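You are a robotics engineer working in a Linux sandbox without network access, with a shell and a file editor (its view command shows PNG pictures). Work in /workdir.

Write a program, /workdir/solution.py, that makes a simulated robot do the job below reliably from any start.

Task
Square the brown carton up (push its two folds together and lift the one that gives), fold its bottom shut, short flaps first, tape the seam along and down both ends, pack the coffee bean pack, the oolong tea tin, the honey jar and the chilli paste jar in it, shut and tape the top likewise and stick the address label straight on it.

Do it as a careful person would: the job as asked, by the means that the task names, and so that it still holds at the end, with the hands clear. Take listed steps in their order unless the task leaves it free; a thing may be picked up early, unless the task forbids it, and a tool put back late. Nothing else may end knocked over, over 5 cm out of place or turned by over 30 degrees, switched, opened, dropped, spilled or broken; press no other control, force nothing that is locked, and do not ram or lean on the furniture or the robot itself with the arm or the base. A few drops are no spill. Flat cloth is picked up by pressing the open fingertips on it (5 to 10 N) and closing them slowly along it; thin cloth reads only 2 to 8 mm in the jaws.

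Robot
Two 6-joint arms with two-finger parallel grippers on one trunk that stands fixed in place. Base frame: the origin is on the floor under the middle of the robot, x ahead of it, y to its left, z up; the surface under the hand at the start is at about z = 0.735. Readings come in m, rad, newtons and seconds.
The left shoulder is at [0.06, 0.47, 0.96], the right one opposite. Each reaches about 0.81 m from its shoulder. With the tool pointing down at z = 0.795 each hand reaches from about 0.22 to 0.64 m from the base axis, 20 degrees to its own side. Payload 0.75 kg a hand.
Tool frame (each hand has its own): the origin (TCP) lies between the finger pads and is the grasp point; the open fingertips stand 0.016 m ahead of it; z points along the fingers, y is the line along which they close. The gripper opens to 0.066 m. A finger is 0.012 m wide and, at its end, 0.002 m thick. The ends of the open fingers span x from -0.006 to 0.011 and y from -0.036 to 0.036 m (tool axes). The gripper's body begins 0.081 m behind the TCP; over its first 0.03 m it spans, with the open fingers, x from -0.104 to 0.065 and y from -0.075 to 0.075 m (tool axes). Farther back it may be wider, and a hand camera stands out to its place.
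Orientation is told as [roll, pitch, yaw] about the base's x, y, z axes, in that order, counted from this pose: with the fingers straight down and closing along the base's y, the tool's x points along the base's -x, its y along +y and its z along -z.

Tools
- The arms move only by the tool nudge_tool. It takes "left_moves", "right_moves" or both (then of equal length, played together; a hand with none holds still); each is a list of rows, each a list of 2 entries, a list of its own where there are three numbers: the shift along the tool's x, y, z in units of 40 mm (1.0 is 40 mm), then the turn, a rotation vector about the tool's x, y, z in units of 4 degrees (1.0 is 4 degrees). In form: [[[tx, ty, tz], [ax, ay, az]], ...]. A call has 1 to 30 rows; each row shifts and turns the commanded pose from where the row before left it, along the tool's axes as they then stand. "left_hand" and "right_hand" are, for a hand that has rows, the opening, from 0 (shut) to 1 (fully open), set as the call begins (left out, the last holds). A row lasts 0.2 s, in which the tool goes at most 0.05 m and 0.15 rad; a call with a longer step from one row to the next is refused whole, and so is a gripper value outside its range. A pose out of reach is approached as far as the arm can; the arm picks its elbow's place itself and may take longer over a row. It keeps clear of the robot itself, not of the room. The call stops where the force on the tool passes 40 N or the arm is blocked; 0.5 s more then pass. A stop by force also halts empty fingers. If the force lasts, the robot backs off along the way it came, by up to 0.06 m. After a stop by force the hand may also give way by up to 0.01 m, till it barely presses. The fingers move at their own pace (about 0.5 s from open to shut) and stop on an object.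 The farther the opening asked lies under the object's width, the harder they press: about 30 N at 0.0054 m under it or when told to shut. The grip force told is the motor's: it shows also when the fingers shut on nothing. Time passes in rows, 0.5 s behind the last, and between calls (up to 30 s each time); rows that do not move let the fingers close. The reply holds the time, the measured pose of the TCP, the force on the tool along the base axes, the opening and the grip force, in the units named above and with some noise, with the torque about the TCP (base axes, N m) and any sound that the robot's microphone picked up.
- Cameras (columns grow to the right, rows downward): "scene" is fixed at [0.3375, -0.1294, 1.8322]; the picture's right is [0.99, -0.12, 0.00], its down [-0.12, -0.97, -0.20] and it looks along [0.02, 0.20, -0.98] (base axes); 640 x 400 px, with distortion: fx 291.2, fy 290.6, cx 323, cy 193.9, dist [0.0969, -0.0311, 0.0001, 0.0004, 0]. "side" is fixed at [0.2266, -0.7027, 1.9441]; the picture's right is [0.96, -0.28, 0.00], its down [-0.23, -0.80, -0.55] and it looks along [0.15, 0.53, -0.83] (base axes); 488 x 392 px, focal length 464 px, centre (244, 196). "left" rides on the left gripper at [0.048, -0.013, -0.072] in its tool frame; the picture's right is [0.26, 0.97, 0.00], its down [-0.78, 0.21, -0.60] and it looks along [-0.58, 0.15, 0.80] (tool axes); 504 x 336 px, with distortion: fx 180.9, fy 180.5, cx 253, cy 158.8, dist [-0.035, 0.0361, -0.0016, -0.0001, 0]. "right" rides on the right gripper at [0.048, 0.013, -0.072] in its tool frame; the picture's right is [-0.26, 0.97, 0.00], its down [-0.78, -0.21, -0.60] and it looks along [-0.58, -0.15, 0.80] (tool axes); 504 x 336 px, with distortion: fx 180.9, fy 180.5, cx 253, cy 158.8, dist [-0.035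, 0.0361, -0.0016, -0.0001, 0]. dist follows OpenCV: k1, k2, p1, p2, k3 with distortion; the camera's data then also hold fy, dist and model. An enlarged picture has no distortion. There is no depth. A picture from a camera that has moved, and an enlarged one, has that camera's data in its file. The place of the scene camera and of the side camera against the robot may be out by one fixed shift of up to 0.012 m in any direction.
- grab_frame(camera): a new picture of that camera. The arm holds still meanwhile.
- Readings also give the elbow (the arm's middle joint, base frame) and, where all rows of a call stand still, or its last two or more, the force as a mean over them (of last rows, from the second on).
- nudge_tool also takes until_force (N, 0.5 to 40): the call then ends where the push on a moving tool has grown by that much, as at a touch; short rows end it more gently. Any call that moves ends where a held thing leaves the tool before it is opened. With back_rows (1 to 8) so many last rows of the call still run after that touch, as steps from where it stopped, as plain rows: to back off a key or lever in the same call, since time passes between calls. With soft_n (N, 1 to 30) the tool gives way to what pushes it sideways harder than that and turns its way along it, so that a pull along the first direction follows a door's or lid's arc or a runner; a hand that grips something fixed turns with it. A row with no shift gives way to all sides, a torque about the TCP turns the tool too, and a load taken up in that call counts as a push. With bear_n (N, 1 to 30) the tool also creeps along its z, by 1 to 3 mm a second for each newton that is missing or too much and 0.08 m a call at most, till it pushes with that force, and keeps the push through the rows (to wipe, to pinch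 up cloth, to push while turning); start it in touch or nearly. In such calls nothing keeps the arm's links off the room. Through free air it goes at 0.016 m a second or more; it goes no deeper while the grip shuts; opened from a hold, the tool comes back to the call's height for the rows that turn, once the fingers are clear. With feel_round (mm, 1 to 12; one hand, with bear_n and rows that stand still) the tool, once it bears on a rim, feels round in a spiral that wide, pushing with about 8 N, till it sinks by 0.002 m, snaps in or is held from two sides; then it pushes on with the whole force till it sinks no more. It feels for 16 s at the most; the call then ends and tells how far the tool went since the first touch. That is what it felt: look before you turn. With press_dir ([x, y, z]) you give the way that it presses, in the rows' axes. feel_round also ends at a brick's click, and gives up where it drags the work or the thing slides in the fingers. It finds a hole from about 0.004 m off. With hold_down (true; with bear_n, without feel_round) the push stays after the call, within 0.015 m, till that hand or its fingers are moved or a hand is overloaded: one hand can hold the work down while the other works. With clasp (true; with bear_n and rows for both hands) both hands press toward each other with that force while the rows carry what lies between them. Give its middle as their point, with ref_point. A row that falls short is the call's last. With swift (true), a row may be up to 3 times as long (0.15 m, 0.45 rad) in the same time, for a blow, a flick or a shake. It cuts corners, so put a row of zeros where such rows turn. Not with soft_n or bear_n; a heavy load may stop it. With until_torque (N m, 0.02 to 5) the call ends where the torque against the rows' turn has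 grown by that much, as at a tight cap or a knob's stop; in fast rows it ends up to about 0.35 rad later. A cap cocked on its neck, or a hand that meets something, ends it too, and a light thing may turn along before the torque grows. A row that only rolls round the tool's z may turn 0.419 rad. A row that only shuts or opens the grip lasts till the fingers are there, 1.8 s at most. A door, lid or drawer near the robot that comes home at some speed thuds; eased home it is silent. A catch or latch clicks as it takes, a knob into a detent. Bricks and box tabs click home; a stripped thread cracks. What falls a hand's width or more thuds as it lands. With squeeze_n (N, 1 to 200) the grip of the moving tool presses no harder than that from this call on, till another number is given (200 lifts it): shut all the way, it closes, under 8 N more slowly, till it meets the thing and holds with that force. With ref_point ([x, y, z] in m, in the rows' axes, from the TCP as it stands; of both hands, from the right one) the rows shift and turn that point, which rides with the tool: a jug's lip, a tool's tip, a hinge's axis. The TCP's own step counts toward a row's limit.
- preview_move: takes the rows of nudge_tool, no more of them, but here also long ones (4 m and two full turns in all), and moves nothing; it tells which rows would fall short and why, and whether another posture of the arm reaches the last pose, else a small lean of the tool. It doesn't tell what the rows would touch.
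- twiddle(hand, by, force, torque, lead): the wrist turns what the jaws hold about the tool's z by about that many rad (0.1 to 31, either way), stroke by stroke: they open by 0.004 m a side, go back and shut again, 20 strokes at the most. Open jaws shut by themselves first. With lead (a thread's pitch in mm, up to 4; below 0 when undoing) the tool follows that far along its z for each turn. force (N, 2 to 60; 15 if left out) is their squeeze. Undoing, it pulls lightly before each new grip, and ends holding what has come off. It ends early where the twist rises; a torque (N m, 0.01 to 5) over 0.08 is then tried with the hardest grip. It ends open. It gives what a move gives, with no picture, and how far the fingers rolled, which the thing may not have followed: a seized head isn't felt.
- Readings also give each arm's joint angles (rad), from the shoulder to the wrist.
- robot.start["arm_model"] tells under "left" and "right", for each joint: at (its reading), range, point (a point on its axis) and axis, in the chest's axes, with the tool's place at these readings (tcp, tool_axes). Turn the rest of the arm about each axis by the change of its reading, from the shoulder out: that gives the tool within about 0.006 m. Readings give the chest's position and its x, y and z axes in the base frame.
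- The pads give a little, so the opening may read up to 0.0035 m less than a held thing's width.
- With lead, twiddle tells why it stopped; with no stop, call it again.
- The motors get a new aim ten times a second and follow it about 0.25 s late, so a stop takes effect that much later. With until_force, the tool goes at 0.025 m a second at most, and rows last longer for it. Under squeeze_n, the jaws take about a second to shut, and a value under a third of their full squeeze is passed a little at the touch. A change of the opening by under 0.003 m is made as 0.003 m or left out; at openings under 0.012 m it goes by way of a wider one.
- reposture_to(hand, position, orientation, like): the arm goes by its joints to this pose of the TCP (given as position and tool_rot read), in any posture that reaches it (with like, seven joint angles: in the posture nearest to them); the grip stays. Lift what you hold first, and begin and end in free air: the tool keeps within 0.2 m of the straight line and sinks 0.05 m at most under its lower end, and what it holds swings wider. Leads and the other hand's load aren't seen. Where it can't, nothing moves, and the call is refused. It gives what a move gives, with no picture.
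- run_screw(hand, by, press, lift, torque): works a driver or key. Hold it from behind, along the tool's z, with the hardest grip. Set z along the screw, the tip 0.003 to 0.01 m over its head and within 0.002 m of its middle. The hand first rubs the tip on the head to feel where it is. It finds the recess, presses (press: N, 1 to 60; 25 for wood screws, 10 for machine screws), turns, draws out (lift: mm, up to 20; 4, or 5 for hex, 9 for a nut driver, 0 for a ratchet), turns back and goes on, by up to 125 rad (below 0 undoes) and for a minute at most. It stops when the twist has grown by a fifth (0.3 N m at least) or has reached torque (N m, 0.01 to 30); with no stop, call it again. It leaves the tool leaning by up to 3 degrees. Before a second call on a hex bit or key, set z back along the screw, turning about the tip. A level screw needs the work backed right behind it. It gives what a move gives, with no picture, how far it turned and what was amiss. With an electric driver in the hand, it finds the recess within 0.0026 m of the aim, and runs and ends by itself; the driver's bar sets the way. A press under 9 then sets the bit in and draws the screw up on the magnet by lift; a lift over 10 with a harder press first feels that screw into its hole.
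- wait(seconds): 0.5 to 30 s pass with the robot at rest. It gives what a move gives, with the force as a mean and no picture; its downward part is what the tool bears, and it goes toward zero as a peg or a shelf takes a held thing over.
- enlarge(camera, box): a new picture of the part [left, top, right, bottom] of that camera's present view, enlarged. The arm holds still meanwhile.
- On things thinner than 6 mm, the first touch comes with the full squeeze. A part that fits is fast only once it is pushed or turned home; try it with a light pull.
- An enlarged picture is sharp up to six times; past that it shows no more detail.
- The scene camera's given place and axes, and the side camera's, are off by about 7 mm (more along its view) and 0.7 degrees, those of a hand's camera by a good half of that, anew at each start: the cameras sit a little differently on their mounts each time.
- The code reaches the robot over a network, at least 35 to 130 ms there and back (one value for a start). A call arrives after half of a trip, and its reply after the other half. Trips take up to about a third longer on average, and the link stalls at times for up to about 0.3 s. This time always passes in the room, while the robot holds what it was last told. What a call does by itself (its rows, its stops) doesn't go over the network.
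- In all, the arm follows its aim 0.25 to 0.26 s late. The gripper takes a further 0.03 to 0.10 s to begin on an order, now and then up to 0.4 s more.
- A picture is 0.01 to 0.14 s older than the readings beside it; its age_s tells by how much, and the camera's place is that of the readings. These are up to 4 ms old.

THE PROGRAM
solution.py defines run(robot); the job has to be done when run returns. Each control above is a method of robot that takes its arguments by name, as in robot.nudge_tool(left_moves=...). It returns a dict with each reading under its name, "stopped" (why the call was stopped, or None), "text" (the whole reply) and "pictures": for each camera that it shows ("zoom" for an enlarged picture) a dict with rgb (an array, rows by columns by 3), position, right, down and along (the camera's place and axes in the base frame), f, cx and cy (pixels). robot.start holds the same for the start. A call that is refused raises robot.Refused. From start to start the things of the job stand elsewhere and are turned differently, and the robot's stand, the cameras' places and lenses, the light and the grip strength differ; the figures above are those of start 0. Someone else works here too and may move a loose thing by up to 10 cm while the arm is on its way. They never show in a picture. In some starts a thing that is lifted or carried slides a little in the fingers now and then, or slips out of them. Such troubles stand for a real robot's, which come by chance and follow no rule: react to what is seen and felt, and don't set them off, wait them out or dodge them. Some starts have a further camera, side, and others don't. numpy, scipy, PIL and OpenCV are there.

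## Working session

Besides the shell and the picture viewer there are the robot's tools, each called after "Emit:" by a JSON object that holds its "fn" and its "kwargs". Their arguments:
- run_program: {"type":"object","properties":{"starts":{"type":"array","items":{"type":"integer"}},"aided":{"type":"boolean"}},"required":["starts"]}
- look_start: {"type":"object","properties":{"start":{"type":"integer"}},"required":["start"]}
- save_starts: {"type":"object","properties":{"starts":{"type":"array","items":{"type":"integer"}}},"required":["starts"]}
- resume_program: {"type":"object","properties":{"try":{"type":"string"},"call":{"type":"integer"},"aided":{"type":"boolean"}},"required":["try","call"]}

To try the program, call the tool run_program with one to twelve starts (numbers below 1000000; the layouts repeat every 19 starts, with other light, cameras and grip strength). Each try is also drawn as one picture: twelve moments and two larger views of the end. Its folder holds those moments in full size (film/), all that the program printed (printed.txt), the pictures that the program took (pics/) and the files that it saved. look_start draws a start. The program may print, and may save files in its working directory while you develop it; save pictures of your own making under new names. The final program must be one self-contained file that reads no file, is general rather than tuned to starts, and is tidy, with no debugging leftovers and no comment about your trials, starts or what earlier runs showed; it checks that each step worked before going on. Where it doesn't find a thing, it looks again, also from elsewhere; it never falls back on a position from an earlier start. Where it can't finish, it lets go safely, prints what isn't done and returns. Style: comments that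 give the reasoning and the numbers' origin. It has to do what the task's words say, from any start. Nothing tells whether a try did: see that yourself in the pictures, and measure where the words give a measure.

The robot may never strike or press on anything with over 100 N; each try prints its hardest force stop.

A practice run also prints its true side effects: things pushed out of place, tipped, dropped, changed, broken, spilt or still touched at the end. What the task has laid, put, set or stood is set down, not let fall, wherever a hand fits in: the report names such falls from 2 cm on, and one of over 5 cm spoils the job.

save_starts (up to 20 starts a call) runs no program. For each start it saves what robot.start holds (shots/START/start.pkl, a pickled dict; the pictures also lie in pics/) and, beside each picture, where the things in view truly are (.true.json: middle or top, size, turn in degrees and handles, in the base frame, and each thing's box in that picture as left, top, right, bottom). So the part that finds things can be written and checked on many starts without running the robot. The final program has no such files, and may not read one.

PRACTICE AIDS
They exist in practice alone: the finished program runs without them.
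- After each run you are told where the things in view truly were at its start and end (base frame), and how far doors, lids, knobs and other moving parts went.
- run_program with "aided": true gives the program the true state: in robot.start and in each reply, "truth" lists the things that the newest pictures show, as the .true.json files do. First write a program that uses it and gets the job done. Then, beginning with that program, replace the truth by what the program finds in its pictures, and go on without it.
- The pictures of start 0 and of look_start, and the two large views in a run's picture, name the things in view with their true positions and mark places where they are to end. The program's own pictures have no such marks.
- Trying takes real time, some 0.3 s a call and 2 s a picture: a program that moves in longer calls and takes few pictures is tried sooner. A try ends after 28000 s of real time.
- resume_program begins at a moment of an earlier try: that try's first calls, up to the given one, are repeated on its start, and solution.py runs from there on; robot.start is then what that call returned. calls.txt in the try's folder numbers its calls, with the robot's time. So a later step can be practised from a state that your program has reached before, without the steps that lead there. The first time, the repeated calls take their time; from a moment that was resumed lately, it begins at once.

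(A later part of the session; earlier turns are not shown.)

```bash
cd /workdir && cat src/d_steps.py
```

```text
# --------------------------------------------------------------------- steps

POINT = vec(0, 0, TIP)
SIDE = {"left": 1, "right": -1}
ROLLS = ((1, 1), (-1, -1), (1, -1), (-1, 1))
GUN_GRASP = vec(-0.073, -0.026, 0.004), rot_z(np.pi) @ DOWN
GUN_BALLS = np.array([[0.027 * np.cos(a), 0.027 * np.sin(a), 0, 0.027] for a in np.arange(8) * np.pi / 4]
                     + [[u, -0.026, 0, 0.022] for u in (-0.11, -0.145, -0.175)]
                     + [[0.07, -0.035, 0, 0.025], [0.1, -0.055, 0, 0.022]])
FINGER_ENDS = np.array([[x, y, TIP] for x in (-0.006, 0.007) for y in (-0.035, -0.033, 0.033, 0.035)])
# wall angle; left: push, height, tilt, swing, lean; right: push, share of late tilt, share of pitch; share of shift
SQUARING = np.array([(2, 0.012, 0.001, 28, 45, 0, 0.008, 0, 0, 0), (7, 0.013, 0.001, 28, 45, 0, 0.012, 0, 0, 0),
                     (12, 0.012, 0.001, 28, 45, 0, 0.013, 0, 0, 0), (20, 0.009, 0.003, 28, 45, 0, 0.011, 0, 0, 0),
                     (30, 0.006, 0.004, 28, 65, 5, 0.008, 0, 0, 0.18), (45, 0.004, 0.004, 22, 85, 18, 0.007, 0, 0.2, 0.42),
                     (60, 0.002, 0.004, 10, 90, 28, 0.006, 0.2, 0.5, 0.72), (75, 0, 0.004, 0, 90, 35, 0.005, 0.5, 0.8, 1),
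                     (86, -0.001, 0.004, 0, 90, 40, 0.003, 0.8, 1, 1), (95, 0, 0, 0, 0, 0, 0.002, 1, 1, 1)])


ALONG = 0, -0.03, 0.03


class Squeeze(NamedTuple):
    """One way to take the carton by its folds."""
    along: float        # where along the folds
    roll: int = 1       # which way round the right hand is
    tilt: float = 15    # how far it ends up tilted

    def points(self):
        return {"left": vec(-0.005, 0.033, TIP), "right": vec(0, -0.033 * self.roll, TIP)}


def at_folds(fold, way, angle, gap=None):
    push, low, tilt, swing, lean, right_push, late, pitched, _ = (np.interp(angle, SQUARING[:, 0], column) for column in SQUARING.T[1:])
    points = way.points()
    across = rot_z(-swing * DEG) @ -Y
    axes = rot_x(-lean * DEG) @ axes_zy(across * np.tan(tilt * DEG) - Z, -across)
    at = vec(way.along, -push if gap is None else gap, low - ((FINGER_ENDS - points["left"]) @ axes[2]).min())
    left = compose(fold, posed(axes, points["left"], at))
    axes = rot_y(-25 * pitched * DEG) @ axes_zx(Y * np.tan((15 + (way.tilt - 15) * late) * DEG) - Z, -X * way.roll)
    reach = 0.15 - right_push if gap is None else 0.152 + gap
    at = vec(way.along, -0.22, CARD) + rot_x(-angle * DEG) @ -Y * reach
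    return {"left": left, "right": compose(fold, posed(axes, points["right"], at))}


def aimed(head, dip, roll):
    return axes_zx(rot_z(head * DEG) @ rot_y(dip * DEG) @ X, roll * Z)


def tip_at(frame, axes, at):
    return compose(frame, posed(axes, POINT, at))


def drawn_back(pose, distance):
    return shifted(pose, -pose[1][:, 2] * distance)


def flap_push(top, out, head, along, roll, angles, steepest=50):
    return [tip_at(top, aimed(head, np.clip(28 + a / 4, 28, steepest), roll),
                   on_flap(out, a, 0.06 - 0.008 * np.clip(a / 90, 0, 1)) + along) for a in angles]


def by_hand(stops):
    """Routes out of a list of stops, each a pose for both hands."""
    return {hand: [stop[hand] for stop in stops] for hand in HANDS}


class Job:
    def __init__(self, rig, eyes):
        self.rig, self.eyes = rig, eyes

    def begin(self, name, options, routes_of, what, opening, skip=()):
        """Looks at a thing and takes the hands to the start of the best of its routes: anew, if it has moved by then."""
        for _ in range(4):
            pose = self.eyes.look(name)
            option, routes = self.rig.enter(options, partial(routes_of, pose), what, (name, *skip), opening)
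            if not self.eyes.moved(name):
                self.rig.settle(*routes, rounds=3)
                return pose, option, routes
        raise Trouble(f"the {name} does not stay in its place")

    def play(self, routes, first, last=None, **how):
        return self.rig.move({hand: route[first:last] for hand, route in routes.items()}, **how)

    def park(self, *hands):
        """Takes hands out to their own side, where they hide nothing from the scene camera."""
        rig = self.rig
        for hand in hands:
            side = SIDE[hand]
            rig.enter((0.8, 0, 1.6), lambda yaw: {hand: [(vec(0.14, 0.7 * side, 1.12), rot_z(yaw * side) @ DOWN)] * 2}, "park")

    def get_ready(self):
        """Calibrates arms and cameras against each other, and finds the things."""
        rig, cameras = self.rig, self.eyes.cameras
        # Until then the hands' places are some centimetres in doubt: they keep over all that stands on the table.
        rig.room.put("all", BASE, (vec(0.6, 0, 0.78), vec(0.6, 1, 0.05)), (vec(0.8, 0, 0.87), vec(0.17, 0.8, 0.17)),
                     (vec(0.8, 0.8, 1), vec(0.31, 0.29, 1)))
        self.park(*HANDS)
        table, heights = self.eyes.take_stock()
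        looks = []
        for hand in HANDS:
            for q in cameras.POSTURES:
                if rig.gaps(hand, [q], HANDS)[0] > 0.015:
                    rig.travel(hand, q)
                    looks.append((hand, *cameras.from_hand(hand), rig.arms[hand].way.copy()))
            self.park(hand)
        sights, left = cameras.calibrate(table, heights, looks)
        if left > 0.4 * DEG or min(sum(sight[0] == hand for sight in sights) for hand in HANDS) < 6:
            raise Trouble("the cameras do not agree on where the arms are")
        rig.room.remove("all")
        self.eyes.take_stock()

    def work_place(self, height, taping=False):
        at = {name: pose[0][1] for name, pose in self.eyes.at.items()}
        clear = max(0.02, at["label"] + 0.4 if height < 0.9 else 0)
        y = clear if taping else min(clear, 0.09, min(at[name] for name in GOODS) - 0.31)
        x = max(0.4, self.eyes.corner[0] + 0.085)
        return vec(x, max(y, at["gun"] + 0.2, x - 0.415), height), np.eye(3)

    # ------------------------------------------------------------ squaring

    def make_room(self):
        """Slides the flat carton, under two fingertips, to where both hands fit at its folds."""
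        rig, eyes = self.rig, self.eyes
        fold = Y * FLAT[1] - Z * FLAT[2], np.eye(3)
        folds = np.array([[x, y, 0, 0] for x in np.linspace(-FLAT[0], FLAT[0], 26) for y in (-FLAT[1], FLAT[1])])
        hands = np.concatenate([balls_at(pose, hand_balls(MAX_OPENING)) for along in ALONG for stop in ((2, 0.006), (30,))
                                for pose in at_folds(fold, Squeeze(along), *stop).values()])

        def gaps(flats, balls):
            return rig.room.gaps(np.array([balls_at(flat, balls) for flat in flats]), ("carton", "table"))

        def fit(flats):
            return np.minimum(gaps(flats, hands).reshape(len(flats), len(ALONG), -1).min(2).max(1), 0.012)

        def target(flat):
            changes = np.array(list(product(np.arange(-4, 6) * 0.015, np.arange(-4, 6) * 0.01, np.arange(-6, 7) * 3 * DEG)))
            flats = [nudged(flat, change) for change in changes]
            x, yaw = flat[0][0] + changes[:, 0], heading(flat[1][:, 0]) + changes[:, 2]
            worth = (fit(flats) + np.minimum(gaps(flats, folds).min(1) - 0.005, 0) - np.abs(np.clip(x, max(0.365, eyes.corner[0] + 0.1), 0.47) - x)
                     - 0.03 * (np.hypot(*changes.T[:2]) + np.abs(x - 0.45) / 2) - 0.005 * (np.abs(changes[:, 2]) + np.abs(yaw)))
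            return flats[worth.argmax()]

        def routes_of(_, option):
            dip, rolls = option
            flat = eyes.at["carton"]
            stops = [(flat, 0.04), (flat, 0.006), (flat, -0.008), (to, -0.008), (to, 0.04)]
            return {hand: [posed(aimed(-55 * side, dip, roll), POINT, place(pose, vec(-0.03, 0.15 * side, up + 0.005 - 0.002 * side)))
                           for pose, up in stops] for (hand, side), roll in zip(SIDE.items(), rolls)}

        for _ in range(3):
            eyes.look("carton")
            flat = eyes.at["carton"]
            P('   FIT', fit([flat]))  # DEV
            if fit([flat])[0] > 0.008 and flat[0][0] > 0.355:
                return
            to = target(flat)
            if max(apart(flat, to)) < 0.001:
                return
            P('   SLIDE', np.round((to[0] - flat[0]) * 1000), round((heading(to[1][:, 0]) - heading(flat[1][:, 0])) / DEG), fit([to]))  # DEV
            _, _, routes = self.begin("carton", [(82, rolls) for rolls in ROLLS], routes_of, "slide the flat carton", 0, ("table",))
            self.play(routes, 1, 2, step=0.012)
            self.play(routes, 2, 4, step=0.005)
            self.play(routes, 4, step=0.012)
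            eyes.enter("carton", to)
            self.park(*HANDS)

    def square(self):
        rig, eyes = self.rig, self.eyes
        rest = {hand: 0.0 for hand in HANDS}

        def end_of(shift):
            at = eyes.carton.left_fold()[0]
            return vec(np.clip(0.45, at[0] - 0.04, at[0] + 0.095), at[1] - shift, TABLE), np.eye(3)

        def hands(option, angle, gap=None, up=0.0):
            fold = between(eyes.carton.left_fold(), end_of(option[0]), np.interp(angle, SQUARING[:, 0], SQUARING[:, -1]))
            return {hand: shifted(pose, Z * (rest[hand] + up)) for hand, pose in at_folds(fold, option[1], angle, gap).items()}

        def routes_of(_, option):
            routes = by_hand([hands(option, 2, 0.008, 0.05), hands(option, 2, 0.006)] + [hands(option, a) for a in SQUARING[:-1, 0]])
            routes["left"] += [shifted(routes["left"][-1], away) for away in (Y * 0.015, vec(0, 0.02, 0.1))]
            routes["right"] += [hands(option, a)["right"] for a in (95, 105, 115, 125, 137)]
            return routes

        def swing_is_free(shift):
            wall = np.array([[x, np.cos(43 * DEG) * r, np.sin(43 * DEG) * r, 0.012]
                             for x in np.linspace(-0.13, 0.13, 10) for r in np.linspace(0.03, 0.155, 7)])
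            return rig.room.gaps(balls_at(end_of(shift), wall), ("carton", "table")).min() > 0

        wanted = eyes.carton.left_fold()[0][1] - 0.11 - self.work_place(1)[0][1]
        shifts = sorted(filter(swing_is_free, np.arange(0.02, 0.111, 0.015)), key=lambda s: abs(s - wanted)) or [0.11]
        options = [(shift, Squeeze(along, *right)) for shift in shifts for along in ALONG
                   for right in ((1, 5), (1, 22), (1, 35), (-1, 22))]
        _, option, routes = self.begin("carton", options, routes_of, "square the carton", MAX_OPENING, ("table",))
        rig.move(hands(option, 2, 0.007, 0.012), step=0.015)
        rig.settle(*HANDS)
        touch = hands(option, 2, 0.006)
        touch["right"] = shifted(touch["right"], -Z * 0.0082)
        rig.move({hand: shifted(pose, -Z * 0.004) for hand, pose in touch.items()}, step=0.005)
        points = option[1].points()
        for hand in HANDS:
            rest[hand] = place(rig.pose(hand), points[hand])[2] - place(touch[hand], points[hand])[2]
        P('   REST', rest)  # DEV
        rest.update({hand: np.clip(rest[hand], -0.003, 0.003) + 0.001 * (hand == "left") for hand in HANDS})
        rig.move(hands(option, 2, 0.003), step=0.005)
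        rig.settle("right", point=points["right"], within=vec(0.002, 0.0015, 0.0007), rounds=8)
        self.eyes.note("ready")  # DEV
        routes = routes_of(None, option)
        rig.move({"left": shifted(routes["left"][2], Y * 0.004)}, step=0.004)
        self.play(routes, 2, 6, step=0.006)
        P('   MISS', [np.round(rig.miss(hand, points[hand]) * 1000, 1) for hand in HANDS])  # DEV
        self.eyes.note("20", 70)  # DEV
        self.play(routes, 6, 11, step=0.006)
        self.eyes.note("86", 4)  # DEV
        rig.move({"left": routes["left"][11:]}, step=0.015)
        end = end_of(option[0])
        back = [hands(option, a, gap)["right"] for a, gap in ((125, -0.004), (110, -0.003), (100, -0.002), (92, 0), (88, 0.004))]
        eyes.expect(**lying_at(end, 0))
        self.park("left")
        rig.move({"right": routes["right"][11:]}, step=0.006)
        self.eyes.note("137")  # DEV
        rig.move({"right": back + [shifted(back[-1], Z * 0.03)]}, step=0.006)
        eyes.expect(**lying_at(end, 6))

    # --------------------------------------------------------------- flaps

    def fold_short(self, start=-25):
        def routes_of(top, rolls):
            return {hand: flap_push(top, Y * side, -90 * side, 0, roll, (start, 0, 30, 60, 90, 97, 70, 25), 45)
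                    for (hand, side), roll in zip(SIDE.items(), rolls)}

        _, _, routes = self.begin("carton", ROLLS, routes_of, "fold the short flaps", 0)
        self.play(routes, 1, 6, step=0.01)
        self.play(routes, 6, step=0.015)
        self.eyes.expect(upper=(*self.eyes.carton.upper[:2], 46, 46))

    def fold_long(self):
        rig = self.rig

        def fork(angle, roll):
            return posed(aimed(-90, 45, roll), POINT, on_flap(Y, angle, 0.035, 0.006) + X * WIDE)

        def routes_of(top, rolls):
            right = [tip_at(top, aimed(90, 45, rolls[1]), on_flap(-Y, a, 0.05, 0.006) - X * 0.03) for a in (-10, 36, 66, 93)]
            left = [shifted(fork(-10, rolls[0]), Y * 0.03)] + [fork(a, rolls[0]) for a in (30, 60, 87)]
            return {"left": [compose(top, p) for p in left + [with_flap(X, 40, left[-1])]], "right": right}

        top, rolls, routes = self.begin("carton", ROLLS, routes_of, "take the far flap", 0.025)
        rig.grip({"right": 0}, rows=1)
        self.play(routes, 1, 4, step=0.008)
        rig.settle(*HANDS, rounds=2)
        rig.grip({"left": 0})
        self.eyes.note("forked")  # DEV

        def turned(*angles):
            return [compose(top, with_flap(X, a, fork(87, rolls[0]))) for a in angles]

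        rig.move({"left": turned(10, 20, 30, 41)}, step=0.005, turn=0.06)
        rig.move({"right": shifted(rig.goal("right"), top[1] @ vec(-0.01, -0.08, 0.05))}, step=0.015)
        self.eyes.expect(upper=(35, 0, 87, 50))
        self.eyes.note("right off")  # DEV

        def near(option):
            return {"right": flap_push(top, -X, option[0], Y * 0.055, option[1], (-25, 0, 25, 50, 70, 90))}

        _, routes = rig.enter([(head, roll) for head in (50, 60, 40, 70) for roll in (-1, 1)], near, "fold the near flap", ("carton", "left"), 0)
        rig.settle("right", rounds=3)
        self.play(routes, 1, step=0.008)
        rig.move({"right": shifted(rig.goal("right"), -Z * 0.02)}, step=0.008)
        self.eyes.note("near shut")  # DEV
        rig.move({"left": turned(25, 10)}, step=0.008)
        rig.grip({"left": 0.022}, rows=2)
        rig.move({"left": drawn_back(rig.goal("left"), 0.09)}, step=0.012)
        self.eyes.expect(upper=(15, 90, 90, 90))

        def far(option):
            return {"left": flap_push(top, X, option[0], Y * 0.088, option[1], (-22, 0, 25, 50, 70, 90, 100))}

        _, pushed = rig.enter([(head, roll) for head in (-110, -100, -90, -80) for roll in (-1, 1)], far, "fold the far flap", ("carton", "right"), 0)
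        rig.settle("left", rounds=3)
        self.play(pushed, 1, step=0.008)
        self.eyes.note("far shut")  # DEV
        rig.move({"right": routes["right"][:2:-1], "left": pushed["left"][5:2:-1]}, step=0.012)
< truncated lines 286-382 >
...step=0.006)
        self.eyes.note("rolled")  # DEV
        rig.move({"right": [gun(0.01, 0.04, lean - 5), gun(-0.1, 0.1, lean - 5)]}, step=0.012)
        self.feel_gun()
        rig.move({"left": shifted(rig.goal("left"), Z * 0.09 + Y * 0.03)}, step=0.015)

    # ------------------------------------------------------ moving the carton

    def push(self, plan, opening=0):
        """Two fingertips on the walls slide and turn the carton. plan(top) gives the touches, each (wall's normal,
        place along it), the angle and the shift."""
        def routes_of(top, option):
            dip, rolls = option
            touches, angle, shift = plan(top)
            touches = sorted(touches, key=lambda t: -(rot_z(angle / 2) @ top[1] @ (t[0] * vec(WIDE, LONG, 0) + t[1]))[1])

            def tips(t, gap, up):
                axes = rot_z(angle * t) @ top[1]
                swivel = heading(axes[:, 0]) / DEG if opening else 0
                return {hand: posed(aimed(swivel - 90 * side, dip, roll), POINT, top[0] + shift * t + Z * up + axes @ (
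                            along + out * (vec(WIDE, LONG, 0) + CARD / 2 + gap + 0.005 + 0.007 * abs((axes @ out)[0]))))
                        for (hand, side), roll, (out, along) in zip(SIDE.items(), rolls, touches)}

            stops = [(0, 0.012, 0.04), (0, 0.012, -0.018)] + [(t, 0, -0.018) for t in np.linspace(0, 1, 9)]
            return by_hand([tips(*stop) for stop in stops + [(1, 0.012, -0.018), (1, 0.015, 0.04)]])

        top, _, routes = self.begin("carton", [(dip, rolls) for dip in (55, 45, 36, 28) for rolls in ROLLS], routes_of, "move the carton", opening)
        self.play(routes, 1, 3, step=0.015)
        self.play(routes, 3, step=0.012)
        _, angle, shift = plan(top)
        self.eyes.expect(top=(top[0] + shift, rot_z(angle) @ top[1]))

    def turn(self, out, yaw, to):
        """Turns the carton to the heading `yaw`, by pushing on two walls like a spanner."""
        def plan(top):
            angle = wrap(yaw - heading(top[1][:, 0]))
            along = np.cross(Z, out) * np.sign(angle) * (0.06 if out[0] else 0.045)
            return [(out, along), (-out, -along)], angle, (to[0] - top[0]) * (X + Y)

        self.push(plan)

    def turn_round(self, to):
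        self.turn(X, 100 * DEG, to)
        self.turn(Y, np.pi, to)
        at, axes = self.eyes.carton.top
        self.eyes.expect(top=(at, axes @ rot_z(np.pi)))

    def shove(self, to):
        def off(top):
            return (to[0] - top[0]) * (X + Y), -heading(top[1][:, 0])

        for _ in range(4):
            shift, askew = off(self.eyes.look("carton"))
            out = -np.sign(shift[0]) * X
            if abs(askew) > 25 * DEG:
                self.turn(Y, 0, to)
            elif abs(shift[1]) > 0.015 or abs(askew) > 6 * DEG:
                self.push(lambda top: ([(Y, 0 * X), (-Y, 0 * X)], off(top)[1], off(top)[0] * Y), MAX_OPENING)
            elif abs(shift[0]) > 0.015:
                self.push(lambda top: ([(out, Y * 0.08), (out, -Y * 0.08)], off(top)[1], off(top)[0] * X))
            else:
                return

    def lay_down(self, at):
        """Takes the carton, which stands on its top flaps, by its end walls and lays it down, those flaps to the robot."""
        rig = self.rig
        pivot = vec(-0.058, 0, -0.026)
        edge = vec(WIDE + CARD / 2, 0, -2 * HALF_HIGH - FLAP)

        def routes_of(top, roll):
            start, end = place(top, edge) * vec(1, 1, 0), vec(at[0] - HALF_HIGH - FLAP, at[1], 0)

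            def hands(angle, gap, up):
                t = min(angle / 55, 1)
                axes = rot_z(heading(top[1][:, 0]) * (1 - t))
                middle = start + (end - start) * t + Z * (TABLE + up) + axes @ rot_y(angle * DEG) @ (pivot - edge)
                return {hand: tip_at((middle, axes), axes_zx(-Y * side - Z * np.tan(6 * DEG), rot_y((angle + roll) * DEG) @ X),
                                     Y * side * (LONG + CARD / 2 + 0.001 + gap)) for hand, side in SIDE.items()}

            stops = [(0, 0.025, 0.03), (0, 0.008, 0), (0, -0.009, 0)] + [(a, -0.009, 0.006) for a in (5, 15, 25, 35, 45, 55)]
            stops += [(a, -0.009, 0.002) for a in (65, 75, 85)] + [(90, -0.009, -0.002), (90, 0.012, 0), (90, 0.02, 0.08)]
            return by_hand([hands(*stop) for stop in stops])

        _, _, routes = self.begin("carton", (0, 30, 45, -30), routes_of, "lay the carton down", 0)
        self.play(routes, 1, 2, step=0.015)
        rig.settle(*HANDS, rounds=2)
        self.play(routes, 2, 3, step=0.005)
        self.play(routes, 3, 9, step=0.008, turn=0.06)
        self.eyes.note("55")  # DEV
        self.play(routes, 9, 13, step=0.008, turn=0.06)
        self.play(routes, 13)
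        self.eyes.expect(**lying_at((vec(at[0], at[1] + LONG, TABLE), np.eye(3)), 0), upper=(0,) * 4, lower=(90,) * 4)

    @staticmethod
    def pinches(top, lean, across, rolls, back=0.0, angle=0):
        """Both hands at the short flaps; the fingers lean toward -x of the carton and the flaps are turned by angle."""
        z = -Z * np.cos(lean * DEG) - X * np.sin(lean * DEG)
        return {hand: compose(top, with_flap(Y * side, angle, (vec(across, side * LONG, 0.046) - z * back, axes_zy(z, roll * Y))))
                for (hand, side), roll in zip(SIDE.items(), rolls)}

    def stand_up(self, height):
        """Pinches the short flaps of the lying carton and stands it up, those flaps on top at `height`."""
        rig = self.rig

        def upright(top, x):
            return vec(x, top[0][1], height), rot_z(heading(top[1][:, 1]) - np.pi / 2)

        def routes_of(top, option):
            lean, x, spread = option
            end = upright(top, x)

            def carried(t):
                at, axes = between(top, end, t)
                low = (WIDE + CARD / 2) * np.cos(t * np.pi / 2) + (height - TABLE) * np.sin(t * np.pi / 2)
                return vec(*at[:2], TABLE + low + 0.018), axes

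            stops = [(top, 0.06, 0), (top, 0, 0)] + [(carried(t), 0, spread * t) for t in np.linspace(0, 1, 9)]
            return by_hand([self.pinches(box, lean, 0.022, ROLLS[0], *stop) for box, *stop in stops + [(shifted(end, -Z * 0.001), 0, spread)]]
                           + [self.pinches(end, 0, 0, ROLLS[0], back, spread * 0.7) for back in (0.02, 0.055)])

        places = [x for x in (0.38, 0.36, 0.34, 0.32, 0.3, 0.4) if x > self.eyes.corner[0] + 0.03]
        options = [(lean, x, spread) for spread in (0, -12, -24) for x in places for lean in (27, 20, 35, 14)]
        top, option, routes = self.begin("carton", options, routes_of, "stand the carton up", 0.035)
        self.play(routes, 1, 2, step=0.012)
        rig.settle(*HANDS)
        rig.grip({hand: 0 for hand in HANDS})
        self.eyes.note("pinched")  # DEV
        self.play(routes, 2, 11, step=0.015, turn=0.07)
        self.eyes.note("air")  # DEV
        self.play(routes, 11, 12, step=0.004)
        rig.grip({hand: 0.025 for hand in HANDS})
        self.play(routes, 12, step=0.015)
        self.eyes.expect(top=upright(top, option[1]), upper=(0, 0, option[2] * 0.46, option[2] * 0.46))

    def carry(self, to, splay=0):
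        """Carries the open carton by its short flaps to the pose `to`, and bends them outward if asked."""
        rig = self.rig

        def routes_of(top, option):
            lean, rolls = option
            stops = [(top, 0.055, 0), (top, 0, 0), (shifted(top, Z * 0.012), 0, 0), (shifted(to, Z * 0.012), 0, 0), (to, 0, 0)]
            stops += [(to, 0, splay * t) for t in (0.25, 0.5, 0.75, 1, 0.75, 0.55)] + [(to, 0.06, splay * 0.55)]
            return by_hand([self.pinches(box, lean, 0, rolls, back, angle) for box, back, angle in stops])

        _, _, routes = self.begin("carton", [(lean, rolls) for lean in (-20, -30, -10, -40) for rolls in ROLLS[:2]], routes_of, "carry the carton", 0.03)
        self.play(routes, 1, 2, step=0.012)
        rig.settle(*HANDS, rounds=2)
        rig.grip({hand: 0 for hand in HANDS})
        self.play(routes, 2, 4, step=0.012)
        self.play(routes, 4, 11, step=0.006, turn=0.07)
        rig.grip({hand: 0.025 for hand in HANDS})
        self.play(routes, 11, step=0.015)
        self.eyes.expect(top=to, upper=(0, 0, splay * 0.46, splay * 0.46))

    # ------------------------------------------------------ goods and label

    def pack(self, name):
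        rig, top = self.rig, self.eyes.look("carton")
        width, length, height, slot = GOODS[name]
        floor = TABLE + 0.008 - top[0][2]
        grasp = vec(0, 0, height - 0.017)
        slide = 0.0 if slot > 0.05 else 0.011

        def routes_of(item, option):
            tilt, roll, yaw = option

            def tool(frame, at, least=-90):
                axes = axes_zx(rot_x(-max(tilt, least) * DEG) @ -Z, roll * Y)
                return compose(frame, posed(axes, vec(0, 0, TIP - 0.004), at + grasp))

            here = item[0], item[1] @ rot_z(yaw * DEG)
            over = min(slot + 0.08, 0.05)
            way = [tool(here, Z * up) for up in (0.05, 0, 0.095)]
            way += [tool((0.6 * here[0] * (X + Y) + 0.4 * top[0] * (X + Y) + Z * top[0][2], between(here, top, 0.5)[1]), Z * 0.085)]
            way += [tool(top, vec(0, over + 0.07, 0.085), 15), tool(top, vec(0, over, 0.08), 20), tool(top, vec(0, slot + slide, -0.01), 0)]
            way += [tool(top, vec(0, t, floor + up)) for t, up in (
                (slot + slide, 0.045), (slot + slide, 0.004), (slot, 0.003), (slot, -0.001), (slot, 0.03))]
            return {"left": way + [tool(top, vec(0, over, 0.03), 15)]}

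        yaws = range(0, 360, 30) if width == length else (0, 180)
        options = [(tilt, roll, yaw) for tilt in (10, 20, 0, 30, -12) for roll in (1, -1) for yaw in yaws]
        _, _, routes = self.begin(name, options, routes_of, "pack the " + name, width + 0.012, ("right",))
        self.play(routes, 1, 2, step=0.012)
        rig.settle("left", rounds=2)
        rig.grip({"left": 0}, rows=5, squeeze_n=15)
        self.play(routes, 2, 3, step=0.015)
        self.play(routes, 3, 7, step=0.018)
        rig.settle("left", rounds=3)
        self.play(routes, 7, 10, step=0.008)
        rig.settle("left", rounds=1)
        self.play(routes, 10, 11, step=0.002)
        self.eyes.note("down")  # DEV
        rig.grip({"left": width + 0.008}, squeeze_n=200)
        self.play(routes, 11, step=0.012)
        self.eyes.enter(name, compose(top, (vec(0, slot, floor), np.eye(3))))

    def stick_label(self):
        rig, arm = self.rig, self.rig.arms["right"]
        middle = vec(-0.034, 0, CARD)

        def pinch(frame, at, dip, roll, head=0):
            return tip_at(frame, axes_zy(rot_z(head * DEG) @ rot_y(dip * DEG) @ X, roll * Z), at)

        def taking(label, option):
            ahead = rot_z(option[2] * DEG) @ X
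            return {"right": [pinch(label, vec(-0.044, 0, z) - ahead * back, *option) for back, z in ((0.03, 0.0065), (0, 0.0005), (0, 0.006), (0, 0.1))]}

        def laying(top, option):
            return {"right": [pinch(top, middle + vec(0, y, z), *option[:2], option[2] + 90) for y, z in ((-0.06, 0.13), (-0.07, 0.085), (-0.044, 0.019))]}

        options = [(dip, roll, head) for head in (0, -20, 20, -35, 35) for dip in (42, 35) for roll in (1, -1)]
        options = [option for option in options if rig.merit("right", laying(self.eyes.carton.top, option)["right"], ("carton", *HANDS))[0] > 0.45]
        _, option, routes = self.begin("label", options, taking, "take the label", 0.025)
        self.play(routes, 1, 2, step=0.008)
        rig.settle("right", rounds=3)
        self.play(routes, 2, 3, step=0.002, opening={"right": 0})
        rig.grip({"right": 0})
        self.play(routes, 3, step=0.006)
        self.eyes.note("label up")  # DEV
        tool = rig.goal("right")
        arm.load = balls_at(invert(tool), np.array([[*place(tool, POINT) + vec(0.6, 0, -0.8) * r, 0.035] for r in (0.03, 0.06, 0.085)]))

        top, _, routes = self.begin("carton", [option], laying, "lay the label on", None, ("table",))
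        self.play(routes, 1, step=0.006)
        arm.load = NO_BALLS
        rig.settle("right", rounds=2)
        self.eyes.note("label laid")  # DEV

        def tip(side, x, y, z, roll):
            return tip_at(top, aimed(-90 * side, 60, roll), middle + vec(x, y * side, z))

        def dabs(roll):
            return {"left": [tip(1, 0, 0.045, 0.03, roll)] + [tip(1, 0, y, z, roll) for y in (0.045, 0.022, 0) for z in (0.008, -0.008, 0.008)]}

        _, routes = rig.enter((1, -1), dabs, "press the label", ("carton", "right", *GOODS), 0)
        rig.settle("left", rounds=2)
        self.play(routes, 1, -1, step=0.006)
        rig.grip({"right": 0.012})
        rig.move({"right": drawn_back(rig.goal("right"), 0.02)}, step=0.004)
        rig.move({"right": drawn_back(rig.goal("right"), 0.05)}, step=0.01)
        rig.move({"left": shifted(rig.goal("left"), Z * 0.04)}, step=0.01)
        self.eyes.note("label free")  # DEV

        def strokes(rolls):
            stops = [(0, 0.012, 0.03)] + [(x, y, z) for x in (0, -0.027, 0.027) for y, z in ((0.007, 0.008), (0.007, -0.008), (0.052, -0.008), (0.052, 0.008))]
            return {hand: [tip(side, *stop, roll) for stop in stops + [(0.027, 0.06, 0.06)]] for (hand, side), roll in zip(SIDE.items(), rolls)}

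        _, routes = rig.enter(ROLLS, strokes, "smooth the label", ("carton", *GOODS), 0)
        rig.settle(*HANDS, rounds=2)
        self.play(routes, 1, step=0.008)

    # ----------------------------------------------------------- the whole job

    def tape(self, to):
        for half in range(2):
            if half:
                self.turn_round(to)
            self.shove(to)
            self.hold()
            self.take_gun()
            self.strip()
            self.return_gun()
            self.eyes.stage(f"strip{half}")  # DEV

    def steps(self):
        inverted, upright = self.work_place(0.912), self.work_place(0.838)
        return [("room", self.make_room), ("square", self.square), ("up1", partial(self.stand_up, 0.912)), ("carry1", partial(self.carry, inverted)),
                ("short1", self.fold_short), ("long1", self.fold_long), ("tape1", partial(self.tape, inverted)),
                ("lay", partial(self.lay_down, vec(0.47, inverted[0][1], 0))), ("up2", partial(self.stand_up, 0.838)),
                ("carry2", partial(self.carry, upright, -70)), ("splay", partial(self.bend_long, 0, -70, -26)),
                ("park", partial(self.park, "right")), *((name.split()[0], partial(self.pack, name)) for name in GOODS),
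                ("packed", partial(self.rig.room.remove, *GOODS)), ("unsplay", partial(self.bend_long, -26, 9, -3)), ("short2", partial(self.fold_short, -50)), ("long2", self.fold_long),
                ("tape2", partial(self.tape, self.work_place(0.838, True))), ("back", partial(self.shove, upright)), ("label", self.stick_label), ("end", partial(self.park, *HANDS))]
```

Emit:
{"fn": "run_program", "kwargs": {"starts": [1,15,16,0], "aided": true}}

```text
start 1: the program ran to its end; ended at 359 s after 240 calls; force stops 0; side effects: none; picture: runs/092_start1/film.png
truly, at the start (base frame, m): brown carton middle [0.374, 0.029, 0.737], turned -87.0 degrees; coffee bean pack middle [0.33, 0.372, 0.779], turned 70.0 degrees; brown carton inside top [0.329, 0.027, 0.813], turned -87.0 degrees; oolong tea tin middle [0.362, 0.456, 0.776], turned 70.0 degrees; honey jar middle [0.414, 0.34, 0.771], turned 70.0 degrees; chilli paste jar middle [0.446, 0.424, 0.765], turned 70.0 degrees; address label middle [0.394, -0.456, 0.81], turned -90.0 degrees; brown carton left bottom flap middle [0.288, 0.06, 0.743], turned to 0.0 degrees (shut 90.0, open 0.0); brown carton front bottom flap middle [0.285, 0.025, 0.737], turned to 0.0 degrees (shut 90.0, open 0.0); flat produce tray middle [0.388, 0.398, 0.742], turned 70.0 degrees; brown carton left wall middle [0.372, 0.064, 0.743], turned to 2.0 degrees (shut 90.0, open 0.0); brown carton back bottom flap middle [0.292, -0.125, 0.746], turned to 0.0 degrees (shut 90.0, open 0.0); brown carton back wall middle [0.381, -0.121, 0.746], turned to 178.0 degrees (shut 90.0, open 0.0); brown carton left top flap middle [0.457, 0.068, 0.743], turned to 0.0 degrees (shut 90.0, open 0.0); brown carton right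 wall middle [0.382, -0.156, 0.739], turned to 2.0 degrees (shut 90.0, open 0.0); brown carton front top flap middle [0.463, 0.033, 0.737], turned to 0.0 degrees (shut 90.0, open 0.0)
truly, at the end (base frame, m): brown carton middle [0.383, 0.013, 0.737], turned -86.0 degrees; coffee bean pack middle [0.33, 0.372, 0.779], turned 70.0 degrees; brown carton inside top [0.339, 0.01, 0.813], turned -86.0 degrees; oolong tea tin middle [0.362, 0.456, 0.776], turned 70.0 degrees; honey jar middle [0.414, 0.34, 0.771], turned 70.0 degrees; chilli paste jar middle [0.446, 0.424, 0.765], turned 70.0 degrees; address label middle [0.394, -0.456, 0.81], turned -90.0 degrees; brown carton right wall middle [0.396, -0.172, 0.739], turned to 2.0 degrees (shut 90.0, open 0.0); brown carton left bottom flap middle [0.296, 0.042, 0.743], turned to 0.0 degrees (shut 90.0, open 0.0); brown carton left wall middle [0.381, 0.048, 0.743], turned to 2.0 degrees (shut 90.0, open 0.0); brown carton back wall middle [0.394, -0.137, 0.746], turned to 178.0 degrees (shut 90.0, open 0.0); red tape gun middle [0.431, -0.302, 0.764], turned -3.0 degrees; brown carton back bottom flap middle [0.305, -0.143, 0.746], turned to 0.0 degrees (shut 90.0, open 0.0); brown carton front bottom flap middle [0.295, 0.007, 0.737], turned to 0.0 degrees (shut 90.0, open 0.0); brown carton back top flap middle [0.482, -0.131, 0.746], turned to 0.0 degrees (shut 90.0, open 0.0); brown carton left top flap middle [0.466, 0.053, 0.743], turned to 0.0 degrees (shut 90.0, open 0.0)
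truly, parts that move: brown carton left bottom flap turns from 90 (shut) to 0 (open) degrees: 0 at the start, 0 to 0 on the way, 0 at the end; brown carton front bottom flap turns from 90 (shut) to 0 (open) degrees: 0 at the start, 0 to 0 on the way, 0 at the end; brown carton left wall turns from 90 (shut) to 0 (open) degrees: 2 at the start, 2 to 9.9 on the way, 2 at the end; brown carton back bottom flap turns from 90 (shut) to 0 (open) degrees: 0 at the start, 0 to 0 on the way, 0 at the end; brown carton back wall turns from 90 (shut) to 0 (open) degrees: 178 at the start, 170.1 to 178 on the way, 178 at the end; brown carton left top flap turns from 90 (shut) to 0 (open) degrees: 0 at the start, 0 to 0 on the way, 0 at the end; brown carton right wall turns from 90 (shut) to 0 (open) degrees: 2 at the start, 2 to 9.9 on the way, 2 at the end; brown carton front top flap turns from 90 (shut) to 0 (open) degrees: 0 at the start, 0 to 0.1 on the way, 0.1 at the end

start 15: the program crashed; ended at 276 s after 188 calls; force stops 0; side effects: none; picture: runs/092_start15/film.png
truly, at the start (base frame, m): brown carton middle [0.43, 0.176, 0.737], turned -87.0 degrees; coffee bean pack middle [0.509, 0.482, 0.779], turned -72.0 degrees; brown carton inside top [0.385, 0.173, 0.813], turned -87.0 degrees; oolong tea tin middle [0.537, 0.397, 0.776], turned -72.0 degrees; honey jar middle [0.424, 0.454, 0.771], turned -72.0 degrees; chilli paste jar middle [0.451, 0.369, 0.765], turned -72.0 degrees; address label middle [0.444, -0.306, 0.81], turned -90.0 degrees; brown carton back bottom flap middle [0.348, 0.022, 0.746], turned to 0.0 degrees (shut 90.0, open 0.0); flat produce tray middle [0.48, 0.425, 0.742], turned -72.0 degrees; brown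 carton back wall middle [0.437, 0.026, 0.746], turned to 178.0 degrees (shut 90.0, open 0.0); brown carton front bottom flap middle [0.341, 0.171, 0.737], turned to 0.0 degrees (shut 90.0, open 0.0); brown carton left bottom flap middle [0.343, 0.207, 0.743], turned to 0.0 degrees (shut 90.0, open 0.0); red tape gun middle [0.453, -0.164, 0.764], turned 3.0 degrees; brown carton back top flap middle [0.525, 0.03, 0.746], turned to 0.0 degrees (shut 90.0, open 0.0); brown carton left wall middle [0.428, 0.211, 0.743], turned to 2.0 degrees (shut 90.0, open 0.0); brown carton front top flap middle [0.518, 0.18, 0.737], turned to 0.0 degrees (shut 90.0, open 0.0)
truly, at the end (base frame, m): brown carton middle [0.415, 0.151, 0.737], turned -80.0 degrees; coffee bean pack middle [0.509, 0.482, 0.779], turned -72.0 degrees; brown carton inside top [0.371, 0.144, 0.813], turned -80.0 degrees; oolong tea tin middle [0.537, 0.397, 0.776], turned -72.0 degrees; honey jar middle [0.424, 0.454, 0.771], turned -72.0 degrees; chilli paste jar middle [0.451, 0.369, 0.765], turned -72.0 degrees; address label middle [0.444, -0.306, 0.81], turned -90.0 degrees
truly, parts that move: brown carton back bottom flap turns from 90 (shut) to 0 (open) degrees: 0 at the start, 0 to 0 on the way, 0 at the end; brown carton back wall turns from 90 (shut) to 0 (open) degrees: 178 at the start, 170.2 to 178 on the way, 178 at the end; brown carton front bottom flap turns from 90 (shut) to 0 (open) degrees: 0 at the start, 0 to 0.1 on the way, 0.1 at the end; brown carton left bottom flap turns from 90 (shut) to 0 (open) degrees: 0 at the start, 0 to 0 on the way, 0 at the end; brown carton back top flap turns from 90 (shut) to 0 (open) degrees: 0 at the start, 0 to 0 on the way, 0 at the end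; brown carton left wall turns from 90 (shut) to 0 (open) degrees: 2 at the start, 2 to 9.8 on the way, 2 at the end; brown carton front top flap turns from 90 (shut) to 0 (open) degrees: 0 at the start, 0 to 0 on the way, -0 at the end; brown carton left top flap turns from 90 (shut) to 0 (open) degrees: 0 at the start, 0 to 0 on the way, 0 at the end
Traceback (most recent call last):
  File "solution.py", line 22, in run
    rig.enter([0],lambda _:by_hand([hands(fold,2,.008,.008,.05,.05,roll),hands(fold,2,.006,.006,0,0,roll),hands(fold,10,-.02,-.02,0,0,roll)]),'sq',('carton','table'),MAX_OPENING)
    ~~~~~~~~~^^^^^^^^^^^^^^^^^^^^^^^^^^^^^^^^^^^^^^^^^^^^^^^^^^^^^^^^^^^^^^^^^^^^^^^^^^^^^^^^^^^^^^^^^^^^^^^^^^^^^^^^^^^^^^^^^^^^^^^^^^^^^^^^^^^^^^^^^^^^^^^^^^^^^^^^^^^^^^^^^^^^^
  File "/workdir/x/full.py", line 578, in enter
    option, routes, tracks = self.choose(options, routes_of, what, skip, opening)
                             ~~~~~~~~~~~^^^^^^^^^^^^^^^^^^^^^^^^^^^^^^^^^^^^^^^^^
  File "/workdir/x/full.py", line 2014, in _choose2
    try: out=_choose(s,options,routes_of,what,skip,opening,least)
             ~~~~~~~^^^^^^^^^^^^^^^^^^^^^^^^^^^^^^^^^^^^^^^^^^^^^
  File "/workdir/x/full.py", line 528, in choose
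    raise Trouble(f"there is no room or reach to {what}")
full.Trouble: there is no room or reach to sq

start 16: the program crashed; ended at 285 s after 187 calls; force stops 0; side effects: none; picture: runs/092_start16/film.png
truly, at the start (base frame, m): brown carton middle [0.42, 0.117, 0.737], turned -93.0 degrees; coffee bean pack middle [0.439, 0.409, 0.779], turned 16.0 degrees; brown carton inside top [0.375, 0.12, 0.813], turned -93.0 degrees; oolong tea tin middle [0.526, 0.434, 0.776], turned 16.0 degrees; honey jar middle [0.464, 0.322, 0.771], turned 16.0 degrees; chilli paste jar middle [0.551, 0.347, 0.765], turned 16.0 degrees; address label middle [0.444, -0.356, 0.81], turned -90.0 degrees; brown carton back bottom flap middle [0.323, -0.027, 0.746], turned to 0.0 degrees (shut 90.0, open 0.0); brown carton left bottom flap middle [0.337, 0.157, 0.743], turned to 0.0 degrees (shut 90.0, open 0.0); brown carton back wall middle [0.412, -0.032, 0.746], turned to 178.0 degrees (shut 90.0, open 0.0); brown carton left wall middle [0.422, 0.153, 0.743], turned to 2.0 degrees (shut 90.0, open 0.0); brown carton front bottom flap middle [0.331, 0.122, 0.737], turned to 0.0 degrees (shut 90.0, open 0.0); flat produce tray middle [0.495, 0.378, 0.742], turned 16.0 degrees; brown carton left top flap middle [0.506, 0.148, 0.743], turned to 0.0 degrees (shut 90.0, open 0.0); brown carton back top flap middle [0.5, -0.037, 0.746], turned to 0.0 degrees (shut 90.0, open 0.0); brown carton front top flap middle [0.508, 0.113, 0.737], turned to 0.0 degrees (shut 90.0, open 0.0)
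truly, at the end (base frame, m): brown carton middle [0.417, 0.094, 0.737], turned -85.0 degrees; coffee bean pack middle [0.439, 0.409, 0.779], turned 16.0 degrees; brown carton inside top [0.373, 0.09, 0.813], turned -85.0 degrees; oolong tea tin middle [0.526, 0.434, 0.776], turned 16.0 degrees; honey jar middle [0.464, 0.322, 0.771], turned 16.0 degrees; chilli paste jar middle [0.551, 0.347, 0.765], turned 16.0 degrees; address label middle [0.444, -0.356, 0.81], turned -90.0 degrees
truly, parts that move: brown carton back bottom flap turns from 90 (shut) to 0 (open) degrees: 0 at the start, 0 to 0 on the way, 0 at the end; brown carton left bottom flap turns from 90 (shut) to 0 (open) degrees: 0 at the start, 0 to 0 on the way, 0 at the end; brown carton back wall turns from 90 (shut) to 0 (open) degrees: 178 at the start, 170.6 to 178 on the way, 178 at the end; brown carton left wall turns from 90 (shut) to 0 (open) degrees: 2 at the start, 2 to 9.4 on the way, 2 at the end; brown carton front bottom flap turns from 90 (shut) to 0 (open) degrees: 0 at the start, 0 to 0.1 on the way, 0.1 at the end; brown carton left top flap turns from 90 (shut) to 0 (open) degrees: 0 at the start, 0 to 0 on the way, 0 at the end; brown carton back top flap turns from 90 (shut) to 0 (open) degrees: 0 at the start, 0 to 0 on the way, 0 at the end; brown carton front top flap turns from 90 (shut) to 0 (open) degrees: 0 at the start, 0 to 0.1 on the way, 0.1 at the end
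Traceback (most recent call last):
  File "solution.py", line 22, in run
    rig.enter([0],lambda _:by_hand([hands(fold,2,.008,.008,.05,.05,roll),hands(fold,2,.006,.006,0,0,roll),hands(fold,10,-.02,-.02,0,0,roll)]),'sq',('carton','table'),MAX_OPENING)
    ~~~~~~~~~^^^^^^^^^^^^^^^^^^^^^^^^^^^^^^^^^^^^^^^^^^^^^^^^^^^^^^^^^^^^^^^^^^^^^^^^^^^^^^^^^^^^^^^^^^^^^^^^^^^^^^^^^^^^^^^^^^^^^^^^^^^^^^^^^^^^^^^^^^^^^^^^^^^^^^^^^^^^^^^^^^^^^
  File "/workdir/x/full.py", line 578, in enter
    option, routes, tracks = self.choose(options, routes_of, what, skip, opening)
                             ~~~~~~~~~~~^^^^^^^^^^^^^^^^^^^^^^^^^^^^^^^^^^^^^^^^^
  File "/workdir/x/full.py", line 2014, in _choose2
    try: out=_choose(s,options,routes_of,what,skip,opening,least)
             ~~~~~~~^^^^^^^^^^^^^^^^^^^^^^^^^^^^^^^^^^^^^^^^^^^^^
  File "/workdir/x/full.py", line 528, in choose
    raise Trouble(f"there is no room or reach to {what}")
full.Trouble: there is no room or reach to sq

start 0: the program crashed; ended at 320 s after 236 calls; force stops 0; side effects: none; picture: runs/092_start0/film.png
truly, at the start (base frame, m): brown carton middle [0.418, 0.085, 0.737], turned -91.0 degrees; coffee bean pack middle [0.379, 0.392, 0.779], turned 102.0 degrees; brown carton inside top [0.373, 0.085, 0.813], turned -91.0 degrees; oolong tea tin middle [0.36, 0.48, 0.776], turned 102.0 degrees; honey jar middle [0.467, 0.41, 0.771], turned 102.0 degrees; chilli paste jar middle [0.448, 0.498, 0.765], turned 102.0 degrees; address label middle [0.444, -0.406, 0.81], turned -90.0 degrees; flat produce tray middle [0.413, 0.445, 0.742], turned 102.0 degrees; brown carton back bottom flap middle [0.327, -0.064, 0.746], turned to 0.0 degrees (shut 90.0, open 0.0); brown carton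 front bottom flap middle [0.329, 0.086, 0.737], turned to 0.0 degrees (shut 90.0, open 0.0); brown carton back wall middle [0.416, -0.065, 0.746], turned to 178.0 degrees (shut 90.0, open 0.0); brown carton left bottom flap middle [0.334, 0.121, 0.743], turned to 0.0 degrees (shut 90.0, open 0.0); brown carton left wall middle [0.419, 0.12, 0.743], turned to 2.0 degrees (shut 90.0, open 0.0); brown carton back top flap middle [0.504, -0.067, 0.746], turned to 0.0 degrees (shut 90.0, open 0.0); brown carton front top flap middle [0.507, 0.083, 0.737], turned to 0.0 degrees (shut 90.0, open 0.0); brown carton left top flap middle [0.504, 0.118, 0.743], turned to 0.0 degrees (shut 90.0, open 0.0)
truly, at the end (base frame, m): brown carton middle [0.424, 0.049, 0.737], turned -88.0 degrees; coffee bean pack middle [0.379, 0.392, 0.779], turned 102.0 degrees; brown carton inside top [0.38, 0.048, 0.813], turned -88.0 degrees; oolong tea tin middle [0.36, 0.48, 0.776], turned 102.0 degrees; honey jar middle [0.467, 0.41, 0.771], turned 102.0 degrees; chilli paste jar middle [0.448, 0.498, 0.765], turned 102.0 degrees; address label middle [0.444, -0.406, 0.81], turned -90.0 degrees
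truly, parts that move: brown carton back bottom flap turns from 90 (shut) to 0 (open) degrees: 0 at the start, 0 to 0 on the way, 0 at the end; brown carton front bottom flap turns from 90 (shut) to 0 (open) degrees: 0 at the start, 0 to 0 on the way, 0 at the end; brown carton back wall turns from 90 (shut) to 0 (open) degrees: 178 at the start, 170.1 to 178 on the way, 178 at the end; brown carton left bottom flap turns from 90 (shut) to 0 (open) degrees: 0 at the start, 0 to 0 on the way, 0 at the end; brown carton left wall turns from 90 (shut) to 0 (open) degrees: 2 at the start, 2 to 10 on the way, 2 at the end; brown carton back top flap turns from 90 (shut) to 0 (open) degrees: 0 at the start, 0 to 0 on the way, 0 at the end; brown carton front top flap turns from 90 (shut) to 0 (open) degrees: 0 at the start, 0 to 0.1 on the way, 0.1 at the end; brown carton left top flap turns from 90 (shut) to 0 (open) degrees: 0 at the start, 0 to 0 on the way, 0 at the end
Traceback (most recent call last):
  File "solution.py", line 22, in run
    rig.enter([0],lambda _:by_hand([hands(fold,2,.008,.008,.05,.05,roll),hands(fold,2,.006,.006,0,0,roll),hands(fold,10,-.02,-.02,0,0,roll)]),'sq',('carton','table'),MAX_OPENING)
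    ~~~~~~~~~^^^^^^^^^^^^^^^^^^^^^^^^^^^^^^^^^^^^^^^^^^^^^^^^^^^^^^^^^^^^^^^^^^^^^^^^^^^^^^^^^^^^^^^^^^^^^^^^^^^^^^^^^^^^^^^^^^^^^^^^^^^^^^^^^^^^^^^^^^^^^^^^^^^^^^^^^^^^^^^^^^^^^
  File "/workdir/x/full.py", line 578, in enter
    option, routes, tracks = self.choose(options, routes_of, what, skip, opening)
                             ~~~~~~~~~~~^^^^^^^^^^^^^^^^^^^^^^^^^^^^^^^^^^^^^^^^^
  File "/workdir/x/full.py", line 2014, in _choose2
    try: out=_choose(s,options,routes_of,what,skip,opening,least)
             ~~~~~~~^^^^^^^^^^^^^^^^^^^^^^^^^^^^^^^^^^^^^^^^^^^^^
  File "/workdir/x/full.py", line 528, in choose
    raise Trouble(f"there is no room or reach to {what}")
full.Trouble: there is no room or reach to sq
```

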